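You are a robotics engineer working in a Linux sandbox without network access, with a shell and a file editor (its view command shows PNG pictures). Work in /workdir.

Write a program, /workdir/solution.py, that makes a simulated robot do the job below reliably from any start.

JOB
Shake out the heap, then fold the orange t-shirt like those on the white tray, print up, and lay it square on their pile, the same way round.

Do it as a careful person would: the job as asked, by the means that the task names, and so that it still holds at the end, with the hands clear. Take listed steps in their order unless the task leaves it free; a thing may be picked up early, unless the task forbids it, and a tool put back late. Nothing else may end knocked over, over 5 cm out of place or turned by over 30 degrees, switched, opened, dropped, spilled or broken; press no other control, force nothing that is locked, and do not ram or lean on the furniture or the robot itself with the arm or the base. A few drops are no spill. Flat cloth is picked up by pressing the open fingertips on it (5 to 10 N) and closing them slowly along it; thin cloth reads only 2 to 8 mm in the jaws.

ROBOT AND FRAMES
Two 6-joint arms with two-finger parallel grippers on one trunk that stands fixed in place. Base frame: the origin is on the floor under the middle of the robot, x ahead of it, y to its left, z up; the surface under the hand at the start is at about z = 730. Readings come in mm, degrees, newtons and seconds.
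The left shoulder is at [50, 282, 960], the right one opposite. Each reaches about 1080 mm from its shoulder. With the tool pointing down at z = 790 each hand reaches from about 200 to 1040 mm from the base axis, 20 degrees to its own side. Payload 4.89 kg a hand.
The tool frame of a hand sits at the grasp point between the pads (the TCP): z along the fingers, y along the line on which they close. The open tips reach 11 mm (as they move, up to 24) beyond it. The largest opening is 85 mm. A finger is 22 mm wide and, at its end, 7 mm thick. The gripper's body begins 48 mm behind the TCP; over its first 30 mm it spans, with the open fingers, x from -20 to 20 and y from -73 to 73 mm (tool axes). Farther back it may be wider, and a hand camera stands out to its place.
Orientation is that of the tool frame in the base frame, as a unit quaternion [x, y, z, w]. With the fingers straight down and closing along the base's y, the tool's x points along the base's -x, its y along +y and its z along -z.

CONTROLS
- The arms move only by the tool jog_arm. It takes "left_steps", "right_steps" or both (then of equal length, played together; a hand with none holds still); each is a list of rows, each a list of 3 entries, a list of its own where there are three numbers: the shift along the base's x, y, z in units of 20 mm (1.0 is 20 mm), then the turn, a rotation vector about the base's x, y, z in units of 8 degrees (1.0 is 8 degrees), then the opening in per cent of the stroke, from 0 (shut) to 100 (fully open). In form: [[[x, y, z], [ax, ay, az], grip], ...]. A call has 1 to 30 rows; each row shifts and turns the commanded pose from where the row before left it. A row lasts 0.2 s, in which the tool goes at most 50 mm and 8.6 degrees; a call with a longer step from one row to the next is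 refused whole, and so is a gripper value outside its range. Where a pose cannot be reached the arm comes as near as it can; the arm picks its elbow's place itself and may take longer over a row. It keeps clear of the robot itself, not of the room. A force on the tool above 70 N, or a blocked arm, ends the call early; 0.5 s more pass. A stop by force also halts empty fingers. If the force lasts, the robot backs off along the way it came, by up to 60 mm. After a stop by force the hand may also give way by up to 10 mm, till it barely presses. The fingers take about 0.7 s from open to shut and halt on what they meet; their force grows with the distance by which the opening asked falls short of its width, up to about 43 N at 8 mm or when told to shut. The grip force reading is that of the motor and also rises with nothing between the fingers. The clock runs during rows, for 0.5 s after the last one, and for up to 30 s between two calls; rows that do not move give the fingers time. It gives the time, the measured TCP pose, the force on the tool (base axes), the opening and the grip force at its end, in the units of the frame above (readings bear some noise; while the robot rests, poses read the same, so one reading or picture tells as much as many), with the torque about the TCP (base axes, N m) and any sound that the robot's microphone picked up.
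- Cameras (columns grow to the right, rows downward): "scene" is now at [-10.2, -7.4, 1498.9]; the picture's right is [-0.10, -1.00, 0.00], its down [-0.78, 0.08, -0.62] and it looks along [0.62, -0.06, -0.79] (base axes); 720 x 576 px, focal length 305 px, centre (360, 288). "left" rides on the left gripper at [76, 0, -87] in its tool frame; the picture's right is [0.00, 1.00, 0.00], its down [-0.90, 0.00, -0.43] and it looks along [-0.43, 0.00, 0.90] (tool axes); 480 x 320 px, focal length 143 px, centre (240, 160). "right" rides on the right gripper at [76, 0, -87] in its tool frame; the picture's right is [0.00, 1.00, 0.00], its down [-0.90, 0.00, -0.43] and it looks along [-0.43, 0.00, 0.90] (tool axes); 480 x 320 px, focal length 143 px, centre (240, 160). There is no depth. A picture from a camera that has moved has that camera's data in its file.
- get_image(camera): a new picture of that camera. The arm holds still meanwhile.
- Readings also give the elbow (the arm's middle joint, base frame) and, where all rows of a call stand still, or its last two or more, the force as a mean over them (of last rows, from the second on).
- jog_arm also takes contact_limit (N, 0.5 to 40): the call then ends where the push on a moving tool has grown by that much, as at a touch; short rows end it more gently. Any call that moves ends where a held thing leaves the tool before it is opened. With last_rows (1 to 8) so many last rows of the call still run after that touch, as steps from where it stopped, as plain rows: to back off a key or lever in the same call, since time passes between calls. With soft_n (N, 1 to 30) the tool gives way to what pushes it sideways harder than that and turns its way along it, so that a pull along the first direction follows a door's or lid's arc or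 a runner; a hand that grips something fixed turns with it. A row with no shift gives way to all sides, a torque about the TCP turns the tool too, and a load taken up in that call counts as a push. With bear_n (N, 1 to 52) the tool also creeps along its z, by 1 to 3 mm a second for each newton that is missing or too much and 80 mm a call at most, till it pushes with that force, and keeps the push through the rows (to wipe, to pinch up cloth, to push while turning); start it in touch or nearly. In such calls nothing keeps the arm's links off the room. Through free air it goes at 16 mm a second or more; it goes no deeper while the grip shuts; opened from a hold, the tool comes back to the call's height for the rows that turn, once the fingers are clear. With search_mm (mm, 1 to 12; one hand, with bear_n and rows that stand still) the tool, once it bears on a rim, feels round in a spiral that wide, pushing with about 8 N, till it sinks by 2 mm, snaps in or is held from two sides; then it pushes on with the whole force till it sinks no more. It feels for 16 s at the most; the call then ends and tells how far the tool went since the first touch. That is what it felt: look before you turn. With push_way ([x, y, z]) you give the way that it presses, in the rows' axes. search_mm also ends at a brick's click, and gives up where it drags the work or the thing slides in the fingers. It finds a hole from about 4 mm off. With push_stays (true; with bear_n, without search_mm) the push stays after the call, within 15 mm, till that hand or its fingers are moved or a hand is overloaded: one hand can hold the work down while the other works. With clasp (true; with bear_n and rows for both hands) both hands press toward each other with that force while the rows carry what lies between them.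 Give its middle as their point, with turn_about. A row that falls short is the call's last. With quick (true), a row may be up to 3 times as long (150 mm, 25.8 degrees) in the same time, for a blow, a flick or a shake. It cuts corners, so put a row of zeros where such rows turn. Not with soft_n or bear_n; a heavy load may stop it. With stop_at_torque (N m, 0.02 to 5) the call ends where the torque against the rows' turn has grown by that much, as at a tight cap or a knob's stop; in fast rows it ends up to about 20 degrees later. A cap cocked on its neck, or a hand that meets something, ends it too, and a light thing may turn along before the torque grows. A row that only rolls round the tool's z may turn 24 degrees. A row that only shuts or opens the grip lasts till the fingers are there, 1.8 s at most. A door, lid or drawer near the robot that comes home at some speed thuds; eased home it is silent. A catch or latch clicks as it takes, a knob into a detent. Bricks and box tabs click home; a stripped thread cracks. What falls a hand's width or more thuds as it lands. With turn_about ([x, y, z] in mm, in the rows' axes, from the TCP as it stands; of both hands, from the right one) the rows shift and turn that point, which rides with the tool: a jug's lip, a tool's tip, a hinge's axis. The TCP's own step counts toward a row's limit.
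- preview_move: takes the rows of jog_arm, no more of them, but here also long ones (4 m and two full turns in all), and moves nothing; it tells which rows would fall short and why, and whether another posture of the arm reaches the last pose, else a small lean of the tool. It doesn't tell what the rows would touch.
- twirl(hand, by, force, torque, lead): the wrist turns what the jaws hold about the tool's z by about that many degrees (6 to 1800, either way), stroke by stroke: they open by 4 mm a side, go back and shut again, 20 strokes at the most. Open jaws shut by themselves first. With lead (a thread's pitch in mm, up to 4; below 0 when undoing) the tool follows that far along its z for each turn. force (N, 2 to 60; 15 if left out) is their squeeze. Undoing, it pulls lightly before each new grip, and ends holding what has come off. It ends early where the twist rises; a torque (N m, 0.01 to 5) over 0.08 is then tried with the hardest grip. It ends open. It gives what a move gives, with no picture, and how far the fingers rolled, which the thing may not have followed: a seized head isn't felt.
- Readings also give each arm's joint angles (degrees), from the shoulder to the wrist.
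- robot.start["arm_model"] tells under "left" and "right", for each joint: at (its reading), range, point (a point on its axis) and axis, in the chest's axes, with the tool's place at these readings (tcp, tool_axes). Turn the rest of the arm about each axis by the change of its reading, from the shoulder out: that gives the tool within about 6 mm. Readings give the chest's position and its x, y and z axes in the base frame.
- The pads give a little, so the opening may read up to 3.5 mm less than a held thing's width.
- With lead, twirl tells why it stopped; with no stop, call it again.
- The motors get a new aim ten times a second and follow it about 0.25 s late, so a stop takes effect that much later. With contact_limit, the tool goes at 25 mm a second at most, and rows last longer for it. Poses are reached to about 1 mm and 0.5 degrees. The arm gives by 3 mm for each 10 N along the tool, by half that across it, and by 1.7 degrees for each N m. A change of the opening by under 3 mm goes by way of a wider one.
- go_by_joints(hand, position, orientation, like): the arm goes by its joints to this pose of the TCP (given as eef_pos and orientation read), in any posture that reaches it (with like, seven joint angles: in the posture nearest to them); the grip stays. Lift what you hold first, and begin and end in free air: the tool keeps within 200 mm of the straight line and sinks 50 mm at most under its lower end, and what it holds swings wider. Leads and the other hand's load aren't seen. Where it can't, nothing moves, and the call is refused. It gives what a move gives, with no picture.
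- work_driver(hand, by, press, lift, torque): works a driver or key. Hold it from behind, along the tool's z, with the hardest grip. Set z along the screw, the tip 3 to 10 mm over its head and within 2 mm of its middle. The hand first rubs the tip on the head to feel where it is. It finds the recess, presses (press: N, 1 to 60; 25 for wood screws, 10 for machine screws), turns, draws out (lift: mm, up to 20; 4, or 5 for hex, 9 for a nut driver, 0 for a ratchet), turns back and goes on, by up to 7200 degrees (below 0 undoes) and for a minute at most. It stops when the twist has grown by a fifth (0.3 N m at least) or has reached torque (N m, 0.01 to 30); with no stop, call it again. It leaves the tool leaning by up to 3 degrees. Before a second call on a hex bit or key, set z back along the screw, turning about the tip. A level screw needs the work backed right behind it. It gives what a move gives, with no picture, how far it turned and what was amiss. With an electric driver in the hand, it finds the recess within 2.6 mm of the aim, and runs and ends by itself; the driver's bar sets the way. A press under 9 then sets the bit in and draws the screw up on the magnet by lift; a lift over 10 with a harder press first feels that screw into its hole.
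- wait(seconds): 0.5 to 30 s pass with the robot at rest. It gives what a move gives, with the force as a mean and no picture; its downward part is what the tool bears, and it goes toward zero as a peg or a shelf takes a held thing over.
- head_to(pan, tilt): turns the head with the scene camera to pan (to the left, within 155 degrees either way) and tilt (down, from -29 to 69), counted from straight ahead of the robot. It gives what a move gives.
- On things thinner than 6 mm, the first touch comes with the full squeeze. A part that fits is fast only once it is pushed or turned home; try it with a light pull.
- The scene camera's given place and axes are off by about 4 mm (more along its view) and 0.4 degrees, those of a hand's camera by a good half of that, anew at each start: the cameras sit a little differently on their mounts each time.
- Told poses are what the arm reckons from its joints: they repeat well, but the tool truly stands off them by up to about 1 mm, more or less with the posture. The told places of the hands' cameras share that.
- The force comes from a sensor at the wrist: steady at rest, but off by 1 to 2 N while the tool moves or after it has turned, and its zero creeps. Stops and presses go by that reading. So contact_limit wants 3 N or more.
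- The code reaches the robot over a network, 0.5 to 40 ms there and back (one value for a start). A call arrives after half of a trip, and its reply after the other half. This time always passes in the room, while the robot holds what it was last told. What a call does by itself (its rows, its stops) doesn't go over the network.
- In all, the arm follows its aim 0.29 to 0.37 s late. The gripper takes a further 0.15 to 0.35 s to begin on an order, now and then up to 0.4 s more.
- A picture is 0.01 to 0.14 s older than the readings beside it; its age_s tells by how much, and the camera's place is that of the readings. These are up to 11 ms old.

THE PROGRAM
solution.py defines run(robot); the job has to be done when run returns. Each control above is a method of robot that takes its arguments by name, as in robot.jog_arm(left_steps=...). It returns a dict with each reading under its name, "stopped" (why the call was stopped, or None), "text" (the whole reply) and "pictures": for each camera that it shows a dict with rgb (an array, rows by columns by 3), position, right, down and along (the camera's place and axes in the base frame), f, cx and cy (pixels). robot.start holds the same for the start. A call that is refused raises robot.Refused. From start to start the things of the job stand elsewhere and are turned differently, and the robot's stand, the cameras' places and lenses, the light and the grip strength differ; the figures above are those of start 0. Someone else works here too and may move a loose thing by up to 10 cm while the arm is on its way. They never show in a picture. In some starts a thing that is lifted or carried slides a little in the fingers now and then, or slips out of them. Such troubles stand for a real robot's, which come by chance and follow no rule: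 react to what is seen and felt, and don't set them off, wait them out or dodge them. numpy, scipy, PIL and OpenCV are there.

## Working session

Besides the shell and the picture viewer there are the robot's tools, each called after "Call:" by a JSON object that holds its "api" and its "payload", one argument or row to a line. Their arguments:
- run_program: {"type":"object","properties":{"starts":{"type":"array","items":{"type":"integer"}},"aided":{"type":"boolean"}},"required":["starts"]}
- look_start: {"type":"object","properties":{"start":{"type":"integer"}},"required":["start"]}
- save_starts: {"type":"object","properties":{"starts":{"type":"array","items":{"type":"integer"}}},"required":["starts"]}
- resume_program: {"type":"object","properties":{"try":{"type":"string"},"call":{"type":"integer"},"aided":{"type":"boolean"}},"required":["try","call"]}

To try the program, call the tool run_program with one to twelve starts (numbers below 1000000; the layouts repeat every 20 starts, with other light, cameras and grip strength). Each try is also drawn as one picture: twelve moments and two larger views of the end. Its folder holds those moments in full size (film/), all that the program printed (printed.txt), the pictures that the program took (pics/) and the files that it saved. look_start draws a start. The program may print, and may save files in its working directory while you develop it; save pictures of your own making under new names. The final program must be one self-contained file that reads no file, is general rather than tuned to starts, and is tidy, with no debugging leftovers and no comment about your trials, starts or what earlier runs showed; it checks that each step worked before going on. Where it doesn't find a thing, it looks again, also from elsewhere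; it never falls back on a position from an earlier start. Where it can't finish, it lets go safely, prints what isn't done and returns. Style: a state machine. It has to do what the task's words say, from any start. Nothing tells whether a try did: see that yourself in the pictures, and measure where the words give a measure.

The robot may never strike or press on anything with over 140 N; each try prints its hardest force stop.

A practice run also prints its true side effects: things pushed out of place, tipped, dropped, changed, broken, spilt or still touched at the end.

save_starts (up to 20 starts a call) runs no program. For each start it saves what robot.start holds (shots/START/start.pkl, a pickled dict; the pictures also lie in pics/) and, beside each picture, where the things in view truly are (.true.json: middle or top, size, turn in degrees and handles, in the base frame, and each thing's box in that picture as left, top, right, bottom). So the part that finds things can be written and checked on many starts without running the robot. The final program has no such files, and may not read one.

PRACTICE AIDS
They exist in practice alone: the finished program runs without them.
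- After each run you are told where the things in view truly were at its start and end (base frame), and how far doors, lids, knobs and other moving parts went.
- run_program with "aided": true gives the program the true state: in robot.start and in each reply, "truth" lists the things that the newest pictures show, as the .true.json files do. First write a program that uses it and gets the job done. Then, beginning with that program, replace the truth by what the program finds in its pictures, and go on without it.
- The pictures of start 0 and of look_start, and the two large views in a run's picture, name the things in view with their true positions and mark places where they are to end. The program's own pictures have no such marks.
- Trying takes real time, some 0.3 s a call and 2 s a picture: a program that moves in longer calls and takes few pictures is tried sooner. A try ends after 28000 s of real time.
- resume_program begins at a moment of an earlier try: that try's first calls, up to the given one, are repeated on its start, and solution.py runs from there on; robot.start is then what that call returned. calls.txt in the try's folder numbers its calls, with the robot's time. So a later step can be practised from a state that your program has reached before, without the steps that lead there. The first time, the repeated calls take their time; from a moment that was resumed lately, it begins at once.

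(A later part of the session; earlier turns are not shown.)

View /workdir/v/a.png

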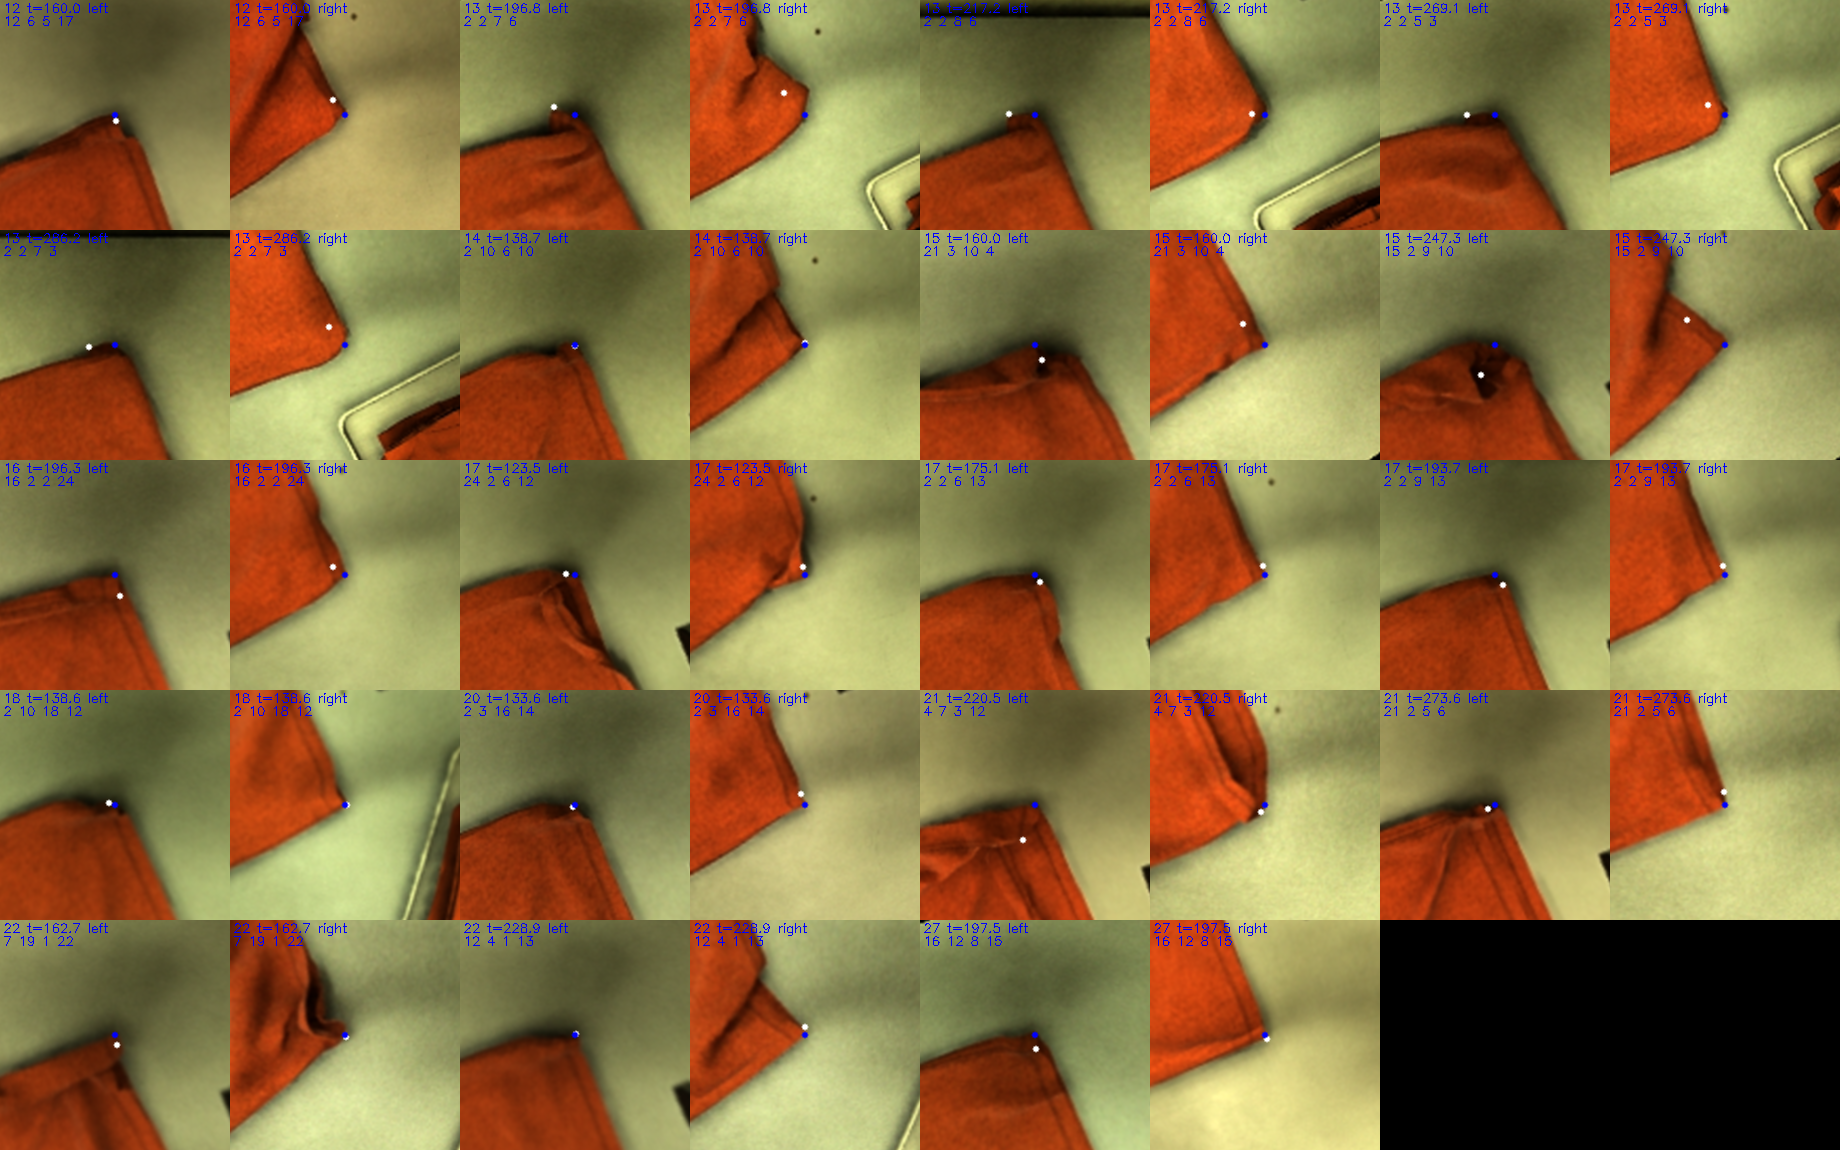

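```bash
cd /workdir; ls; cat build.sh; wc -l src/*; cat src/a_head.py src/b_vision.py
```

```text
__pycache__
base.py
build.sh
coll.py
cz.py
exp.py
ids.py
kin.py
mock.py
mock0.py
mont.py
mz.py
off.py
ortho.py
pics
pv.py
runs
shots
solution.py
src
src_v3
src_v4
start0
t1.py
t2.py
t3.py
t4.py
t5.py
t6.py
t7.py
v
#!/bin/sh
cd /workdir
if [ "$1" = final ]; then cat src/[a-f]_*.py > solution.py; else cat src/[a-f]_*.py src/z_dbg.py src/zz_var.py > solution.py; fi
python3 -m py_compile solution.py && wc -l solution.py
   49 src/a_head.py
  190 src/b_vision.py
   63 src/c_things.py
  263 src/d_arms.py
  210 src/e_plan.py
  250 src/f_job.py
  182 src/z_dbg.py
    7 src/zz_var.py
 1214 total
"""Shake out a heaped t-shirt, fold it like those on the pile and lay it on top of them.

Lengths are in mm and angles in degrees, in the robot's base frame.  On the shirt, u runs across
from the centre line and v runs from the top of the collar toward the hem.
"""
import itertools
import math

import cv2
import numpy as np
from scipy.ndimage import gaussian_filter1d
from scipy.spatial import cKDTree
from scipy.spatial.transform import Rotation

HANDS = ("left", "right")
TABLE_Z = 730.0


def unit(angle):
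    return np.array([math.cos(math.radians(angle)), math.sin(math.radians(angle))])


def heading(vector):
    return math.degrees(math.atan2(vector[1], vector[0]))


def wrap(angle, middle=0.0):
    return (angle - middle + 180.0) % 360.0 - 180.0 + middle


def length(vector):
    return np.linalg.norm(vector, axis=-1)


class Frame:
    """A place and direction on the table: v runs along `angle`, u a quarter turn left of it."""

    def __init__(self, origin, angle):
        self.origin, self.angle = np.asarray(origin, float), angle
        self.across, self.along = unit(angle + 90), unit(angle)
        self.axes = np.stack([self.across, self.along])

    def world(self, uv):
        return self.origin + np.asarray(uv, float) @ self.axes

    def local(self, xy):
        return (np.asarray(xy, float) - self.origin) @ self.axes.T


# ---------------------------------------------------------------------------------- pictures

CELL = 2.0
MAP_ORIGIN = np.array([100.0, -800.0])
MAP_XY = MAP_ORIGIN + CELL * np.stack(np.indices((550, 800)), -1)


def to_cell(xy):
    """Map coordinates (column, row) of points on the table."""
    return ((np.asarray(xy, float) - MAP_ORIGIN) / CELL)[..., ::-1]


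def map_value(layer, xy):
    column, row = np.moveaxis(np.round(to_cell(xy)).astype(int), -1, 0)
    return layer[np.clip(row, 0, layer.shape[0] - 1), np.clip(column, 0, layer.shape[1] - 1)]


def map_polygon(points):
    layer = np.zeros(MAP_XY.shape[:2], np.uint8)
    cv2.fillPoly(layer, [np.round(to_cell(points) * 8).astype(np.int32)], 1, shift=3)
    return layer > 0


def grown(mask, by):
    """The mask widened by so many mm, or narrowed if that is negative."""
    size = 2 * round(abs(by) / CELL) + 1
    disc = cv2.getStructuringElement(cv2.MORPH_ELLIPSE, (size, size))
    return (cv2.dilate if by > 0 else cv2.erode)(mask.astype(np.uint8), disc) > 0


def depth_within(mask):
    """How many mm each cell lies inside the mask; negative outside it."""
    inside, outside = (cv2.distanceTransform(part.astype(np.uint8), cv2.DIST_L2, 5) for part in (mask, ~mask))
    return (inside - outside) * CELL


def project(picture, points):
    """Pixels (column, row) of points in the base frame."""
    ray = np.asarray(points, float) - picture["position"]
    depth = np.maximum(ray @ picture["along"], 1.0)
    column = picture["cx"] + picture["f"] * (ray @ picture["right"]) / depth
    row = picture["cy"] + picture["f"] * (ray @ picture["down"]) / depth
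    return np.stack([column, row], -1) - 0.5


def resample(polygon, step=4.0):
    """Evenly spaced points round a closed polygon, anticlockwise, with their outward normals."""
    if cv2.contourArea(polygon.astype(np.float32), True) < 0:
        polygon = polygon[::-1]
    ring = np.vstack([polygon, polygon[:1]])
    run = np.r_[0, np.cumsum(length(np.diff(ring, axis=0)))]
    at = np.linspace(0, run[-1], max(12, round(run[-1] / step)), endpoint=False)
    points = np.stack([np.interp(at, run, ring[:, k]) for k in (0, 1)], 1)
    tangent = np.roll(points, -2, 0) - np.roll(points, 2, 0)
    tangent /= np.maximum(length(tangent), 1e-6)[:, None]
    return points, tangent[:, ::-1] * [1, -1]


class Patch:
    """A connected piece of orange cloth on a map, with the print that shows on it."""

    def __init__(self, contour, orange):
        self.mask = cv2.drawContours(np.zeros(orange.shape, np.uint8), [contour], 0, 1, -1) > 0
        outline = MAP_ORIGIN + CELL * contour[:, 0, ::-1].astype(float)
        self.outline, self.normals = resample(gaussian_filter1d(outline, 1.5, axis=0, mode="wrap"))
        self.outline += self.normals * CELL / 2
        self.area = self.mask.sum() * CELL ** 2
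        self.centre = MAP_XY[self.mask].mean(0)
        self.middle = (self.outline.min(0) + self.outline.max(0)) / 2
        self.logo = None
        count, _, stats, centres = cv2.connectedComponentsWithStats((self.mask & ~orange).astype(np.uint8))
        if count > 1:
            biggest = 1 + np.argmax(stats[1:, cv2.CC_STAT_AREA])
            if stats[biggest, cv2.CC_STAT_AREA] * CELL ** 2 > 1800:
                self.logo = MAP_ORIGIN + CELL * centres[biggest, ::-1]


class View:
    """A picture laid out as a map on a level plane."""

    def __init__(self, picture, z=TABLE_Z + 4):
        pixels = project(picture, np.dstack([MAP_XY, np.full(MAP_XY.shape[:2], z)])).astype(np.float32)
        rgb = cv2.GaussianBlur(picture["rgb"].astype(np.float32), (0, 0), 0.5)
        clear = picture.get("clear", np.ones(rgb.shape[:2], np.uint8))
        self.rgb = cv2.remap(rgb, pixels, None, cv2.INTER_LINEAR)
        self.seen = cv2.remap(clear, pixels, None, cv2.INTER_NEAREST) > 0
        red, green = self.rgb[..., 0], self.rgb[..., 1]
        self.orange = self.seen & (red - green > 0.17 * (red + green) + 3)

    def patches(self, within, least_area=6000):
        """The pieces of orange cloth inside a region, largest first."""
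        orange = self.orange & within
        closed = grown(grown(orange, 2), -2).astype(np.uint8)
        contours, _ = cv2.findContours(closed, cv2.RETR_EXTERNAL, cv2.CHAIN_APPROX_NONE)
        found = [Patch(c, orange) for c in contours if cv2.contourArea(c) * CELL ** 2 > least_area]
        return sorted(found, key=lambda patch: -patch.area)


# --------------------------------------------------------------------------- the shirt's shape

HALF_SHAPE = {"neck": (52, 0), "shoulder": (150, 46), "sleeve": (262, 140), "cuff": (206, 214),
              "armpit": (170, 203), "hem": (173, 478)}
SHIRT_HALF_WIDTH, SHIRT_LENGTH = HALF_SHAPE["hem"]
HALF_OUTLINE = np.array(list(HALF_SHAPE.values()), float)
SHAPE = np.vstack([HALF_OUTLINE, HALF_OUTLINE[::-1] * [-1, 1], [[0, 14]]])
SHAPE_POINTS, SHAPE_NORMALS = resample(SHAPE, 8.0)
PARTS = {name: ((abs(SHAPE_POINTS) >= low) & (abs(SHAPE_POINTS) <= high)).all(1) for name, low, high in [
    ("collar", (0, 0), (110, 50)), ("sleeve", (200, 50), (300, 220)), ("flank", (160, 250), (200, 420)),
    ("corner", (135, 440), (200, 500)), ("hem", (0, 460), (110, 500))]}
FLAT_GAPS = {"collar": 20, "sleeve": 32, "flank": 14, "corner": 26, "hem": 14}


class ShirtFit:
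    """The flat shirt's outline, laid where it best follows the outline of a patch."""

    def __init__(self, patch):
        self.patch, self.tree = patch, cKDTree(patch.outline)
        self.frame = max(map(self.settle, self.proposals()), key=self.merit)
        flat = map_polygon(self.frame.world(SHAPE))
        self.overlap = (flat & patch.mask).sum() / (flat | patch.mask).sum()
        self.gaps = -map_value(depth_within(patch.mask), self.frame.world(SHAPE_POINTS))

    def gap(self, part, side=0):
        """The most by which the cloth's edge lies off the flat outline in a part, on one side or on both."""
        return abs(self.gaps[PARTS[part] & (side * SHAPE_POINTS[:, 0] >= 0)]).max()

    def proposals(self, count=10):
        """The places on which most pairs of like-facing outline points agree."""
        points, normals = self.patch.outline[::2], self.patch.normals[::2]
        peaks = []
        for angle in range(0, 360, 4):
            axes = Frame((0, 0), angle).axes
            i, j = np.nonzero(normals @ (SHAPE_NORMALS @ axes).T > 0.96)
            middle = np.array([0, SHIRT_LENGTH / 2])
            bins = (points[i] - (SHAPE_POINTS[j] - middle) @ axes - self.patch.centre) / 6 + 60
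            bins = bins[((bins >= 0) & (bins < 120)).all(1)].astype(int)
            votes = np.bincount(bins[:, 0] * 120 + bins[:, 1], minlength=120 * 120).reshape(120, 120)
            votes = cv2.GaussianBlur(votes.astype(np.float32), (0, 0), 1.2)
            peak = np.array(np.unravel_index(votes.argmax(), votes.shape))
            peaks.append((votes.max(), Frame(self.patch.centre + (peak - 59.5) * 6 - middle @ axes, angle)))
        tops = [peak for k, peak in enumerate(peaks) if peak[0] >= max(peaks[k - 1][0], peaks[(k + 1) % len(peaks)][0])]
        return [frame for _, frame in sorted(tops, key=lambda peak: -peak[0])[:count]]

    def pairs(self, frame, within):
        gap, nearest = self.tree.query(frame.world(SHAPE_POINTS))
        alike = ((SHAPE_NORMALS @ frame.axes) * self.patch.normals[nearest]).sum(1) > 0.7
        return (gap < within) & alike, nearest

    def settle(self, frame):
        for within in (25, 20, 15, 12, 10, 10):
            good, nearest = self.pairs(frame, within)
            if good.sum() < 8:
                break
            points, normals = frame.world(SHAPE_POINTS[good]), self.patch.normals[nearest[good]]
            pivot = points.mean(0)
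            arm = (points - pivot) / 200
            rows = np.c_[normals, arm[:, 0] * normals[:, 1] - arm[:, 1] * normals[:, 0]]
            gaps = ((self.patch.outline[nearest[good]] - points) * normals).sum(1)
            step = np.linalg.solve(rows.T @ rows + 0.3 * np.eye(3), rows.T @ gaps)
            turned = Frame(pivot + step[:2], frame.angle + math.degrees(step[2] / 200))
            frame = Frame(turned.world(Frame(pivot, frame.angle).local(frame.origin)), turned.angle)
        return frame

    def merit(self, frame):
        outside = self.patch.mask & ~map_polygon(frame.world(SHAPE))
        return self.pairs(frame, 10.0)[0].sum() * 8.0 - outside.sum() * CELL ** 2 / 80

    def lies_flat(self, leeway):
        return all(self.gap(part) < leeway * most for part, most in FLAT_GAPS.items())

    def corner(self, name, side):
        """Where the tip of a sleeve or a corner of the hem lies, and the way from it into the cloth."""
        way, narrow = ((side, 0), 0.003) if name == "sleeve" else (unit(90 - 45 * side), 0.006)
        way = way @ self.frame.axes
        expected = self.frame.world(np.multiply(HALF_SHAPE[name], (side, 1)))
        aside, out = Frame(expected, heading(way)).local(self.patch.outline).T
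        return self.patch.outline[np.argmax(out - narrow * aside ** 2)], -way


def tips_of(patch, span=9):
    """The pointed places of a patch's outline: position, inward direction and angle."""
    points = patch.outline
    ahead, behind = np.roll(points, -span, 0) - points, np.roll(points, span, 0) - points
    cross = ahead[:, 0] * behind[:, 1] - ahead[:, 1] * behind[:, 0]
    angle = np.degrees(np.arctan2(cross, (ahead * behind).sum(1))) % 360
    sharpest = np.min([np.roll(angle, k) for k in range(-span, span + 1)], 0)
    inward = (ahead + behind) / np.maximum(length(ahead + behind), 1e-6)[:, None]
    return [(points[k], inward[k], angle[k]) for k in np.nonzero((angle == sharpest) & (angle < 145))[0]]
```

```bash
cd /workdir; cat src/c_things.py src/d_arms.py
```

```text
# ------------------------------------------------------------------- folded things and the table

class Box:
    """The rectangle that a folded patch forms; its frame sits in the middle, v as near `angle` as may be."""

    def __init__(self, patch, angle):
        self.patch = patch
        facing = np.degrees(np.arctan2(patch.normals[:, 1], patch.normals[:, 0]))
        turns = angle + np.arange(-45.0, 45.0, 0.5)
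        off = wrap(4 * (facing - turns[:, None])) / 4
        frame = Frame(patch.centre, turns[np.exp(-(off / 7) ** 2).sum(1).argmax()])
        points, normals = frame.local(patch.outline), patch.normals @ frame.axes.T

        def edge(axis, sign, rank):
            facing_it = sign * normals[:, axis] > 0.7
            return sign * np.percentile(sign * points[facing_it, axis], rank)

        low, high = np.array([edge(0, -1, 50), edge(1, -1, 80)]), np.array([edge(0, 1, 50), edge(1, 1, 50)])
        self.frame, self.size = Frame(frame.world((low + high) / 2), frame.angle), high - low
        self.stick_out = float(np.maximum(points - high, low - points).max())
        self.corners = self.frame.world(self.size / 2 * [[-1, -1], [1, -1], [1, 1], [-1, 1]])
        inside = map_polygon(self.corners)
        self.fill = (inside & patch.mask).sum() / (inside | patch.mask).sum()
        self.logo = None if patch.logo is None else self.frame.local(patch.logo)

    def move(self, shift):
        self.frame, self.corners = Frame(self.frame.origin + shift, self.frame.angle), self.corners + shift

    def is_like(self, pile, size, leeway):
        """Whether this is a square packet of that size, with its print in the middle and as far from the collar."""
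        if self.logo is None:
            return False
        from_collar = self.logo[1] + self.size[1] / 2 - pile.logo[1] - pile.size[1] / 2
        errors = [*(self.size - size) / 17, self.logo[0] / 14, from_collar / 20, self.stick_out / 14]
        return max(map(abs, errors)) < leeway and self.fill > 0.88

    def covers(self, pile):
        """Whether this, the top of the pile with one more shirt on it, keeps to the pile's edges."""
        overhang = (abs(pile.frame.local(self.patch.outline)) - pile.size / 2).max()
        aside, along = pile.frame.local(self.patch.logo) - (0, pile.logo[1])
        return overhang < 25 and abs(aside) < 20 and abs(along + 6) < 22


def printed_box(patch):
    """The box of a shirt folded print up, v running from its collar to the fold; the print is nearer the fold."""
    if patch.logo is None:
        return None
    return Box(patch, heading(patch.logo - Box(patch, 0.0).frame.origin))


def bare_table(view, around):
    """The evenly coloured part of a map that surrounds a patch, with the patch itself."""
    shade = cv2.GaussianBlur(np.log(view.rgb + 10), (0, 0), 1.5)
    slope = np.hypot(*np.gradient(shade, axis=(0, 1))).max(-1) / CELL
    tint = shade[..., 1] - shade[..., 2]
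    beside = grown(around.mask, 70) & ~grown(around.mask, 30)
    even = view.seen & (slope < 0.008) & (abs(tint - np.median(tint[beside])) < 0.1) & ~view.orange
    _, labels = cv2.connectedComponents(grown(even, -8).astype(np.uint8))
    votes = np.bincount(labels[beside], minlength=2)
    table = grown(labels == 1 + votes[1:].argmax(), 12) | grown(around.mask, 30)
    return grown(grown(table, 30), -30)


# ------------------------------------------------------------------------------------ the arms
# A stance holds a row for each hand: where its fingertips are, its turn about the upright,
# how far the fingers lean toward +x and +y, and its opening in per cent.

XY, Z, YAW, LEAN, GRIP = slice(0, 2), 2, 3, slice(4, 6), 6
FINGERTIP = 23.0
STROKE = 85.0
CAMERA_OUT, CAMERA_BACK = 76.0, 110.0
SHOULDERS = np.array([[60.0, 420.0, 960.0], [60.0, -420.0, 960.0]])
FINGERS_DOWN = Rotation.from_quat([0, 1, 0, 0])
ROW_STEP, ROW_TURN, MOST_ROWS = 48.0, 8.3, 30


class Setback(Exception):
    """A step did not go as planned."""


def stance(points, z, grip, line=None, lean=(0.0, 0.0), splay=0.0):
    """Both hands over two points, cameras outward, closing across the line from the right hand to the left.

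    Splay leans the wrists apart along that line.
    """
    points = np.asarray(points, float)
    line = wrap(heading(points[0] - points[1]) if line is None else line, 90)
    both = np.zeros((2, 7))
    both[:, XY], both[:, Z], both[:, GRIP] = points, z, grip
    both[:, LEAN] = lean + np.outer([-splay, splay], unit(line))
    both[:, YAW] = line - 180, line
    return both


def shifted(both, by=(0.0, 0.0), up=0.0, grip=None):
    both = both.copy()
    both[:, XY] += by
    both[:, Z] += up
    if grip is not None:
        both[:, GRIP] = grip
    return both


def opening(width):
    return np.asarray(width) / STROKE * 100


def ends(centre, line, span):
    """Points for the left and the right hand, so far apart on a line through the centre."""
    return np.asarray(centre, float) + np.outer([0.5, -0.5], unit(line)) * span


def tool_turns(poses):
    lean = np.c_[poses[:, LEAN][:, ::-1] * [1, -1], np.zeros(len(poses))]
    yaw = np.outer(poses[:, YAW], [0, 0, 1])
    return Rotation.from_rotvec(lean, degrees=True) * Rotation.from_rotvec(yaw, degrees=True) * FINGERS_DOWN


def overreach(poses, shoulder):
    """By how many mm the wrist would lie too far out (or, below 0, too near), and the way outward."""
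    pointing = tool_turns(poses).apply([0, 0, 1])
    wrist = poses[:, :3] - 265 * pointing - shoulder
    outward = wrist[:, :2] / length(wrist[:, :2])[:, None]
    lean = np.arctan2((pointing[:, :2] * outward).sum(1), -pointing[:, 2])
    out = np.sqrt(np.maximum(length(wrist[:, :2]) ** 2 - 134 ** 2, 0))
    distance = np.hypot(out - 100 * np.cos(lean), wrist[:, 2] - 100 * np.sin(lean))
    return distance - np.clip(distance, 153, 795), outward


def within_reach(poses, shoulder):
    """The poses, turned back where the wrist would meet its stop and leaning where the arm would not reach."""
    poses, side = poses.copy(), np.sign(shoulder[1])
    out = poses[:, XY] - shoulder[:2]
    swing = -np.degrees(side * np.arctan2(out[:, 1], out[:, 0]) + np.arcsin(np.minimum(134 / length(out), 1)))
    poses[:, YAW] = side * (np.clip(swing + side * poses[:, YAW], -166, 166) - swing)
    for _ in range(20):
        excess, outward = overreach(poses, shoulder)
        poses[:, LEAN] += outward * np.clip(excess / 5, -4, 4)[:, None]
    return poses


def between(first, last, count=60):
    """Stances from one to another; the line between the hands turns and stretches evenly."""
    share = np.linspace(0, 1, count)
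    path = first + (last - first) * share[:, None, None]
    lines = [both[0, XY] - both[1, XY] for both in (first, last)]
    angle = np.radians(np.interp(share, [0, 1], [wrap(heading(line), 90) for line in lines]))
    half = np.c_[np.cos(angle), np.sin(angle)] * np.interp(share, [0, 1], length(lines))[:, None] / 2
    path[:, :, XY] = path[:, :, XY].mean(1, keepdims=True) + np.stack([half, -half], 1)
    return path


PARKED = stance([[520, 430], [520, -330]], 1110, 100)


class Arms:
    """Moves both hands through stances and takes pictures."""

    def __init__(self, robot):
        self.robot, self.reading = robot, robot.start
        self.grips = np.where(self.read("opening") > 15, opening(self.read("opening")), 0).clip(0, 100)

    def read(self, name):
        return np.array([self.reading[f"{hand}_{name}"] for hand in HANDS], float)

    def now(self):
        turns = Rotation.from_quat(self.read("orientation"))
        pointing = turns.apply([0, 0, 1])
        both = np.zeros((2, 7))
        both[:, :3], both[:, GRIP] = self.read("eef_pos") + FINGERTIP * pointing, self.grips
        sideways = np.maximum(length(pointing[:, :2]), 1e-9)
        both[:, LEAN] = pointing[:, :2] * (np.degrees(np.arctan2(sideways, -pointing[:, 2])) / sideways)[:, None]
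        joints = self.read("joint angles")
        yaw = (tool_turns(both).inv() * turns).as_rotvec(degrees=True)[:, 2]
        both[:, YAW] = wrap(-yaw, (joints[:, -1] - joints[:, 0]) * [1, -1])
        return both

    def holding(self):
        return (self.grips == 0) & (self.read("opening") > 1.0)

    def rows(self, stops, step, turn):
        """The rows of jog_arm for each hand that lead through the stops."""
        rows, here = ([], []), self.now()
        for stop in stops:
            path = between(here, stop)
            tracks = [within_reach(path[:, k], SHOULDERS[k]) for k in (0, 1)]
            if not rows[0]:
                tracks = [track + np.outer(np.linspace(1, 0, len(track)), here[k] - track[0])
                          for k, track in enumerate(tracks)]
            effort = np.max([np.maximum(length(shift) / step, length(spin) / turn)
                             for shift, spin in map(self.steps, tracks)], 0)
            done = np.r_[0, np.cumsum(effort + 1e-6)]
            marks = np.linspace(0, done[-1], math.ceil(done[-1]) + 1)
            for hand_rows, track, grip in zip(rows, tracks, stop[:, GRIP].round(1).tolist()):
                poses = np.stack([np.interp(marks, done, column) for column in track.T], 1)
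                for shift, spin in zip(*self.steps(poses)):
                    hand_rows.append([(shift / 20).round(4).tolist(), (spin / 8).round(4).tolist(), grip])
            here = stop
        return rows

    @staticmethod
    def steps(poses):
        turns = tool_turns(poses)
        centres = poses[:, :3] - FINGERTIP * turns.apply([0, 0, 1])
        return np.diff(centres, axis=0), (turns[1:] * turns[:-1].inv()).as_rotvec(degrees=True)

    def move(self, *stops, step=ROW_STEP, **options):
        """Goes through the stances, so many mm a row at most, and checks that the last one was reached."""
        quick = options.get("quick")
        left, right = self.rows(stops, step, ROW_TURN * (3 if quick else 1))
        for first in range(0, len(left), MOST_ROWS):
            part = left[first:first + MOST_ROWS], right[first:first + MOST_ROWS]
            self.reading = self.robot.jog_arm(left_steps=part[0], right_steps=part[1], **options)
            if self.reading["stopped"]:
                raise Setback(f"a move was stopped: {self.reading['stopped']}")
            self.grips = np.array([hand_rows[-1][2] for hand_rows in part])
        if not quick and length(self.now()[:, :3] - stops[-1][:, :3]).max() > 15:
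            raise Setback("an arm fell short")

    def can_reach(self, *stops):
        left, right = self.rows(stops, ROW_STEP, ROW_TURN)
        preview = self.robot.preview_move(left_steps=left[:MOST_ROWS], right_steps=right[:MOST_ROWS])
        return "short" not in preview["text"]

    def picture(self, camera):
        picture = dict(self.robot.get_image(camera=camera)["pictures"][camera])
        for name in ("position", "right", "down", "along"):
            picture[name] = np.asarray(picture[name], float)
        if camera in HANDS:
            row, column = np.indices(picture["rgb"].shape[:2])
            below, aside = row - picture["cy"], abs(column - picture["cx"])
            picture["clear"] = ((below < 16) | (below < 62) & (aside > 105)).astype(np.uint8)
        return picture

    def look_down(self, point, z, height, yaw=0.0):
        """A picture from so high straight above a point, by the hand on that side; the other is parked."""
        both, k = PARKED.copy(), int(point[1] < -60)
        both[k, XY] = point + (CAMERA_OUT - 0.06 * height) * unit(yaw)
        both[k, Z], both[k, YAW] = z + height - CAMERA_BACK, yaw
        self.move(both)
        return self.picture(HANDS[k])


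# ------------------------------------------------------------------------------ handling cloth

PRESS = 7.0
SPLAY = 12.0
HIGH_Z = 1275.0
SHAKE = [(40, -85), (0, 0), (40, -85), (0, 0), (0, 0)]


class Hands(Arms):
    """What the two hands do to cloth together."""

    def press(self, down):
        """Sets the fingertips on the cloth with a light force."""
        self.move(shifted(down, up=90), shifted(down, up=24))
        zero, sink = self.read("wrist_force")[:, 2], 24.0
        for _ in range(8):
            self.move(shifted(self.now(), up=-sink), step=13.0)
            missing = PRESS - (self.read("wrist_force")[:, 2] - zero)
            if (abs(missing) < 2.5).all():
                return self.now()
            sink = np.clip(missing / 1.8, -4, 4)
        raise Setback("the fingertips do not bear on the cloth")

    def stroke(self, points, goals, line):
        """Draws the cloth along the table under the fingertips."""
        end = shifted(self.press(stance(points, TABLE_Z + 2, 15, line)), goals - points)
        self.move(end, end, shifted(end, up=130), step=22.0)

    def pinch(self, down, slide=(0.0, 0.0)):
        """Presses the open fingertips on the cloth and closes them; sliding keeps one finger in place."""
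        down = self.press(down)
        closing = [shifted(down, np.multiply(slide, share), share, down[:, GRIP] * (1 - share))
                   for share in (0.2, 0.4, 0.6, 0.8, 1, 1)]
        self.move(*closing, shifted(closing[-1], up=10))
        self.check_hold()

    def check_hold(self):
        if not self.holding().all():
            raise Setback("the cloth is not in both hands")

    def shake(self, centre, span, most, tilt):
        """Lifts the cloth high, parts the hands till it is taut and shakes it; gives their distance.

        The left hand is higher than the right by the tilt of the line between them.
        """
        def aloft(distance):
            level, rise = distance * unit(tilt)
            return stance(ends(centre, 90, level), HIGH_Z + np.array([rise, -rise]) / 2, 0)

        span, pull = np.clip(span - 15, 170, most), 0.0
        self.move(shifted(self.now(), up=200), aloft(span))
        self.check_hold()
        zero = self.read("wrist_force")[:, 1]
        while span < most and pull < 1.3:
            span = min(span + (22 if pull < 0.6 else 12), most)
            self.move(aloft(span))
            self.check_hold()
            pull = np.mean((zero - self.read("wrist_force")[:, 1]) * [1, -1])
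        span -= 6 * max(pull - 1.2, 0)
        self.move(aloft(span), *[shifted(aloft(span), (ahead, 0), up) for ahead, up in SHAKE], step=145.0, quick=True)
        self.check_hold()
        return span

    def lay_down(self, points, way, hang, drag=0.0, lean=0.0):
        """Lowers the hanging cloth while drawing it along the table, so that it lies out behind the hands."""
        lead = (points - points.mean(0)) @ way

        def at(back, up, slant):
            return stance(points - np.outer(back + lead, way), TABLE_Z + up + lead, 0, lean=-slant * way)

        over = at(hang + drag + 25, HIGH_Z - TABLE_Z, lean)
        self.move(over, over, over, at(hang + drag + 25, hang + 25, lean))
        self.move(at(hang + drag - 140, hang - 110, lean), at(lead.max(), 14 + lead.max(), 0),
                  stance(points, TABLE_Z + 14, 0))
        self.let_go(way, 40)

    def let_go(self, way, width):
        """Opens the fingers so wide and draws them off the cloth's edge."""
        opened = shifted(self.now(), grip=opening(width))
        clear = shifted(opened, 25 * way, 4)
        self.move(opened, clear, shifted(clear, 10 * way, 50), shifted(clear, 10 * way, 130))
```

```bash
cd /workdir; cat src/e_plan.py
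```

```text
# ------------------------------------------------------------------------- where to take hold

HEAP_AREA = 45000
HOVER_Z = 850.0


class Hold:
    """Two places on the cloth's edge, for the left and the right hand, each with its way into the cloth."""

    def __init__(self, kind, left, right):
        self.kind = kind
        self.corners, self.inward = np.array([left[0], right[0]]), np.array([left[1], right[1]])
        self.points = self.corners + 25 * self.inward
        self.span = length(self.corners[0] - self.corners[1])

    def approach(self):
        """The stances that lead to where the hands' cameras look at the two places."""
        over = stance(self.points, HOVER_Z + 50 * (self.kind == "rim"), 100)
        return shifted(over, up=110), over

    def suits_arms(self):
        down = stance(self.points, TABLE_Z, 0)
        upright = all(abs(overreach(down[k:k + 1], SHOULDERS[k])[0][0]) < 12 for k in (0, 1))
        return upright and -25 < down[1, YAW] < 215

    def is_like(self, other):
        return length(self.corners - other.corners).max() < 30


def side_hold(fit, side, kind="side"):
    return Hold(kind, fit.corner("sleeve", side), fit.corner("hem", side))


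def hem_hold(fit, side=1):
    return Hold("hem", fit.corner("hem", side), fit.corner("hem", -side))


def shirt_holds(fit):
    """The holds on a shirt whose shape can be made out, the most useful first.

    Laid down from its wearer's right side it lies print down; a hold by the left frees the right side.
    """
    right = 1 if fit.patch.logo is None else -1
    holds = [side_hold(fit, right, "right side"), side_hold(fit, -right, "left side")]
    if fit.gap("sleeve", right) > 32 or fit.gap("flank", right) > 25 or fit.gap("corner", right) > 45:
        holds.reverse()
    holds = [hold for hold in holds if abs(fit.frame.local(hold.corners[0])[0]) > SHIRT_HALF_WIDTH]
    hems = [hold for hold in (hem_hold(fit, 1), hem_hold(fit, -1)) if hold.span > 2 * SHIRT_HALF_WIDTH - 60]
    return holds + sorted(hems, key=lambda hold: -hold.corners[0, 1])


def corner_holds(patch, just_lifted):
    """Pairs of pointed places, those first that are most likely neighbouring corners of the shirt.

    When a heap was just lifted and laid out, what hung lowest lies farthest off, and that is a corner.
    """
    cloth, options = MAP_XY[patch.mask][::7], []
    for tips in itertools.combinations(sorted(tips_of(patch), key=lambda tip: -tip[0][1]), 2):
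        hold = Hold("corners", *tips)
        beyond = (Frame(hold.corners[0], heading(np.subtract(*hold.corners))).local(cloth)[:, 0] > 0).mean()
        score = -abs(hold.span - 335) / 120 - 5 * min(beyond, 1 - beyond)
        score -= sum(max(tip[2] - 100, 0) / 40 for tip in tips)
        if just_lifted:
            far = (hold.corners[:, 0] - cloth[:, 0].min()) / np.ptp(cloth[:, 0])
            score += 1.5 * far.max() + far.min()
        if hold.span > 200:
            options.append((score, hold))
    return [hold for _, hold in sorted(options, key=lambda option: -option[0])]


def rim_holds(patch):
    """Pairs of opposite places on the rim of a heap, the widest first."""
    holds = []
    for line in range(30, 151, 10):
        aside, out = Frame(patch.centre, line).local(patch.outline).T
        holds.append(Hold("rim", *[(patch.outline[np.argmax(sign * out - 0.006 * aside ** 2)], -sign * unit(line))
                                   for sign in (1, -1)]))
    return sorted(holds, key=lambda hold: -hold.span)


def holds_for(fit, earlier):
    """The holds that would help to spread the shirt, the most useful first, given the kinds taken earlier."""
    holds = shirt_holds(fit) if fit.overlap > 0.68 else []
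    holds.sort(key=lambda hold: earlier[-2:] == [hold.kind] * 2)
    if fit.patch.area > HEAP_AREA:
        holds += corner_holds(fit.patch, earlier[-1:] == ["rim"])
    return holds + rim_holds(fit.patch)


def corner_in(view, near, inward, radius=65.0):
    """The outermost cloth near an expected corner, or None if the view shows no corner there."""
    points = MAP_XY[grown(grown(view.orange, -2), 2) & (length(MAP_XY - near) < radius)]
    if len(points) < 60:
        return None
    aside, out = Frame(near, heading(-inward)).local(points).T
    corner = points[np.argsort(0.005 * aside ** 2 - out)[:4]].mean(0) - inward * CELL
    return corner if length(corner - near) < radius - 10 else None


# ------------------------------------------------------------------------------- the workplace

LAY_ANGLE = -70.0
BEYOND_HEM = np.array([[u, SHIRT_LENGTH + 90.0] for u in (-100, 0, 100)])


def best_place(room, shape, wanted):
    """The point near the wanted one about which a shape has the most room."""
    places = np.add(wanted, np.mgrid[-160:161:10, -160:161:10].reshape(2, -1).T)
    margin = np.minimum(map_value(room, places[:, None] + shape).min(1), 40)
    return places[np.argmax(margin - 0.15 * length(places - wanted))]


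def meeting_point(cameras, points):
    """Where the sight lines from the cameras through the points come nearest to each other."""
    ways = np.subtract(points, cameras)
    across = [np.eye(3) - np.outer(way, way) / (way @ way) for way in ways]
    return np.linalg.solve(sum(across), sum(a @ camera for a, camera in zip(across, cameras)))


def printed_patch(picture, z, near):
    """The patch with a print on it that lies nearest to a place, or None."""
    patches = [patch for patch in View(picture, z).patches(length(MAP_XY - near) < 300) if patch.logo is not None]
    return min(patches, key=lambda patch: length(patch.centre - near), default=None)


class Workplace:
    """What the cameras tell about the pile, the shirt and the free table."""

    def __init__(self, arms):
        self.arms = arms
        self.pile = self.pile_z = self.pile_seen = None
        self.room = self.layout = self.stage = None

    def measure_pile(self, near):
        """The box and the height of the pile's top, from its print seen from two places; None without a print."""
        z, cameras, logos = self.pile_z or TABLE_Z + 60, [], []
        for aside, height in ((-170, 450), (0, 330)):
            picture = self.arms.look_down(near + (0, aside), z, height)
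            patch = printed_patch(picture, z, near)
            if patch is None:
                return None
            near = patch.middle
            cameras.append(picture["position"])
            logos.append([*patch.logo, z])
        z = meeting_point(cameras, logos)[2]
        patch = printed_patch(picture, z - 8, near)
        return patch and (printed_box(patch), z)

    def follow_pile(self, picture):
        """Measures the pile and shares out the free table, at first and whenever the pile has been moved."""
        view = View(picture)
        patches = view.patches(MAP_XY[..., 0] < 1000, 15000)
        piles = [patch for patch in patches
                 if patch.area > HEAP_AREA and patch.logo is not None and printed_box(patch).fill > 0.85]
        if self.pile:
            piles = [patch for patch in piles if 15 < length(patch.centre - self.pile_seen.centre) < 160
                     and abs(patch.area / self.pile_seen.area - 1) < 0.15]
        if not piles or len(patches) < 2:
            return
        seen = max(piles, key=lambda patch: printed_box(patch).fill)
        measured = self.measure_pile(0.92 * seen.centre)
        if measured is None:
            return
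        (self.pile, self.pile_z), self.pile_seen = measured, seen
        table = bare_table(view, next(patch for patch in patches if patch is not seen))
        self.room = depth_within(table & ~grown(map_polygon(self.pile.corners), 25))
        shape = Frame((0, 0), LAY_ANGLE).world(np.vstack([SHAPE_POINTS, BEYOND_HEM]))
        self.layout = Frame(best_place(self.room, shape, (513, 440)), LAY_ANGLE)
        self.stage = best_place(self.room, [[-190, -290], [-190, 290], [250, 0]], (520, 150))

    def has_room(self, points, margin=0.0):
        return (map_value(self.room, points) > margin).all()

    def is_laid_out(self, frame):
        """Whether a flat shirt lies where both arms can fold it."""
        aside, along = self.layout.local(frame.origin)
        return (abs(wrap(frame.angle - LAY_ANGLE)) < 15 and abs(aside) < 70 and -50 < along < 150
                and self.has_room(frame.world(BEYOND_HEM), -15))

    def shirt_in(self, picture, z=TABLE_Z + 4):
        """The largest patch on the table apart from the pile, or None."""
        camera, corners = picture["position"], self.pile.corners
        top = camera[:2] + (corners - camera[:2]) * (camera[2] - z) / (camera[2] - self.pile_z)
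        pile = map_polygon(cv2.convexHull(np.vstack([corners, top]).astype(np.float32))[:, 0])
        return next(iter(View(picture, z).patches((self.room > -25) & ~grown(pile, 24), 9000)), None)

    def shirt_from_above(self, point, z, height, yaw=0.0):
        patch = self.shirt_in(self.arms.look_down(point, z, height, yaw), z)
        if patch is None:
            raise Setback("the shirt is not where it was seen")
        return patch

    def find_corners(self, hold):
        """Hovers over the hold and finds its corners anew with the hands' cameras."""
        self.arms.move(*hold.approach())
        corners = [corner_in(View(self.arms.picture(hand), TABLE_Z + 8), corner, inward)
                   for hand, corner, inward in zip(HANDS, hold.corners, hold.inward)]
        if any(corner is None for corner in corners):
            raise Setback("the cloth is not where it was seen")
        return np.array(corners)

    def pile_shift(self):
        """How far both hands' cameras see the pile's print moved since it was measured."""
        logo = self.pile.frame.world(self.pile.logo)
        patches = [printed_patch(self.arms.picture(hand), self.pile_z, logo) for hand in HANDS]
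        shifts = [patch.logo - logo for patch in patches if patch]
        agreed = len(shifts) == 2 and length(shifts[0] - shifts[1]) < 20 < length(sum(shifts))
        return sum(shifts) / 2 if agreed else np.zeros(2)
```

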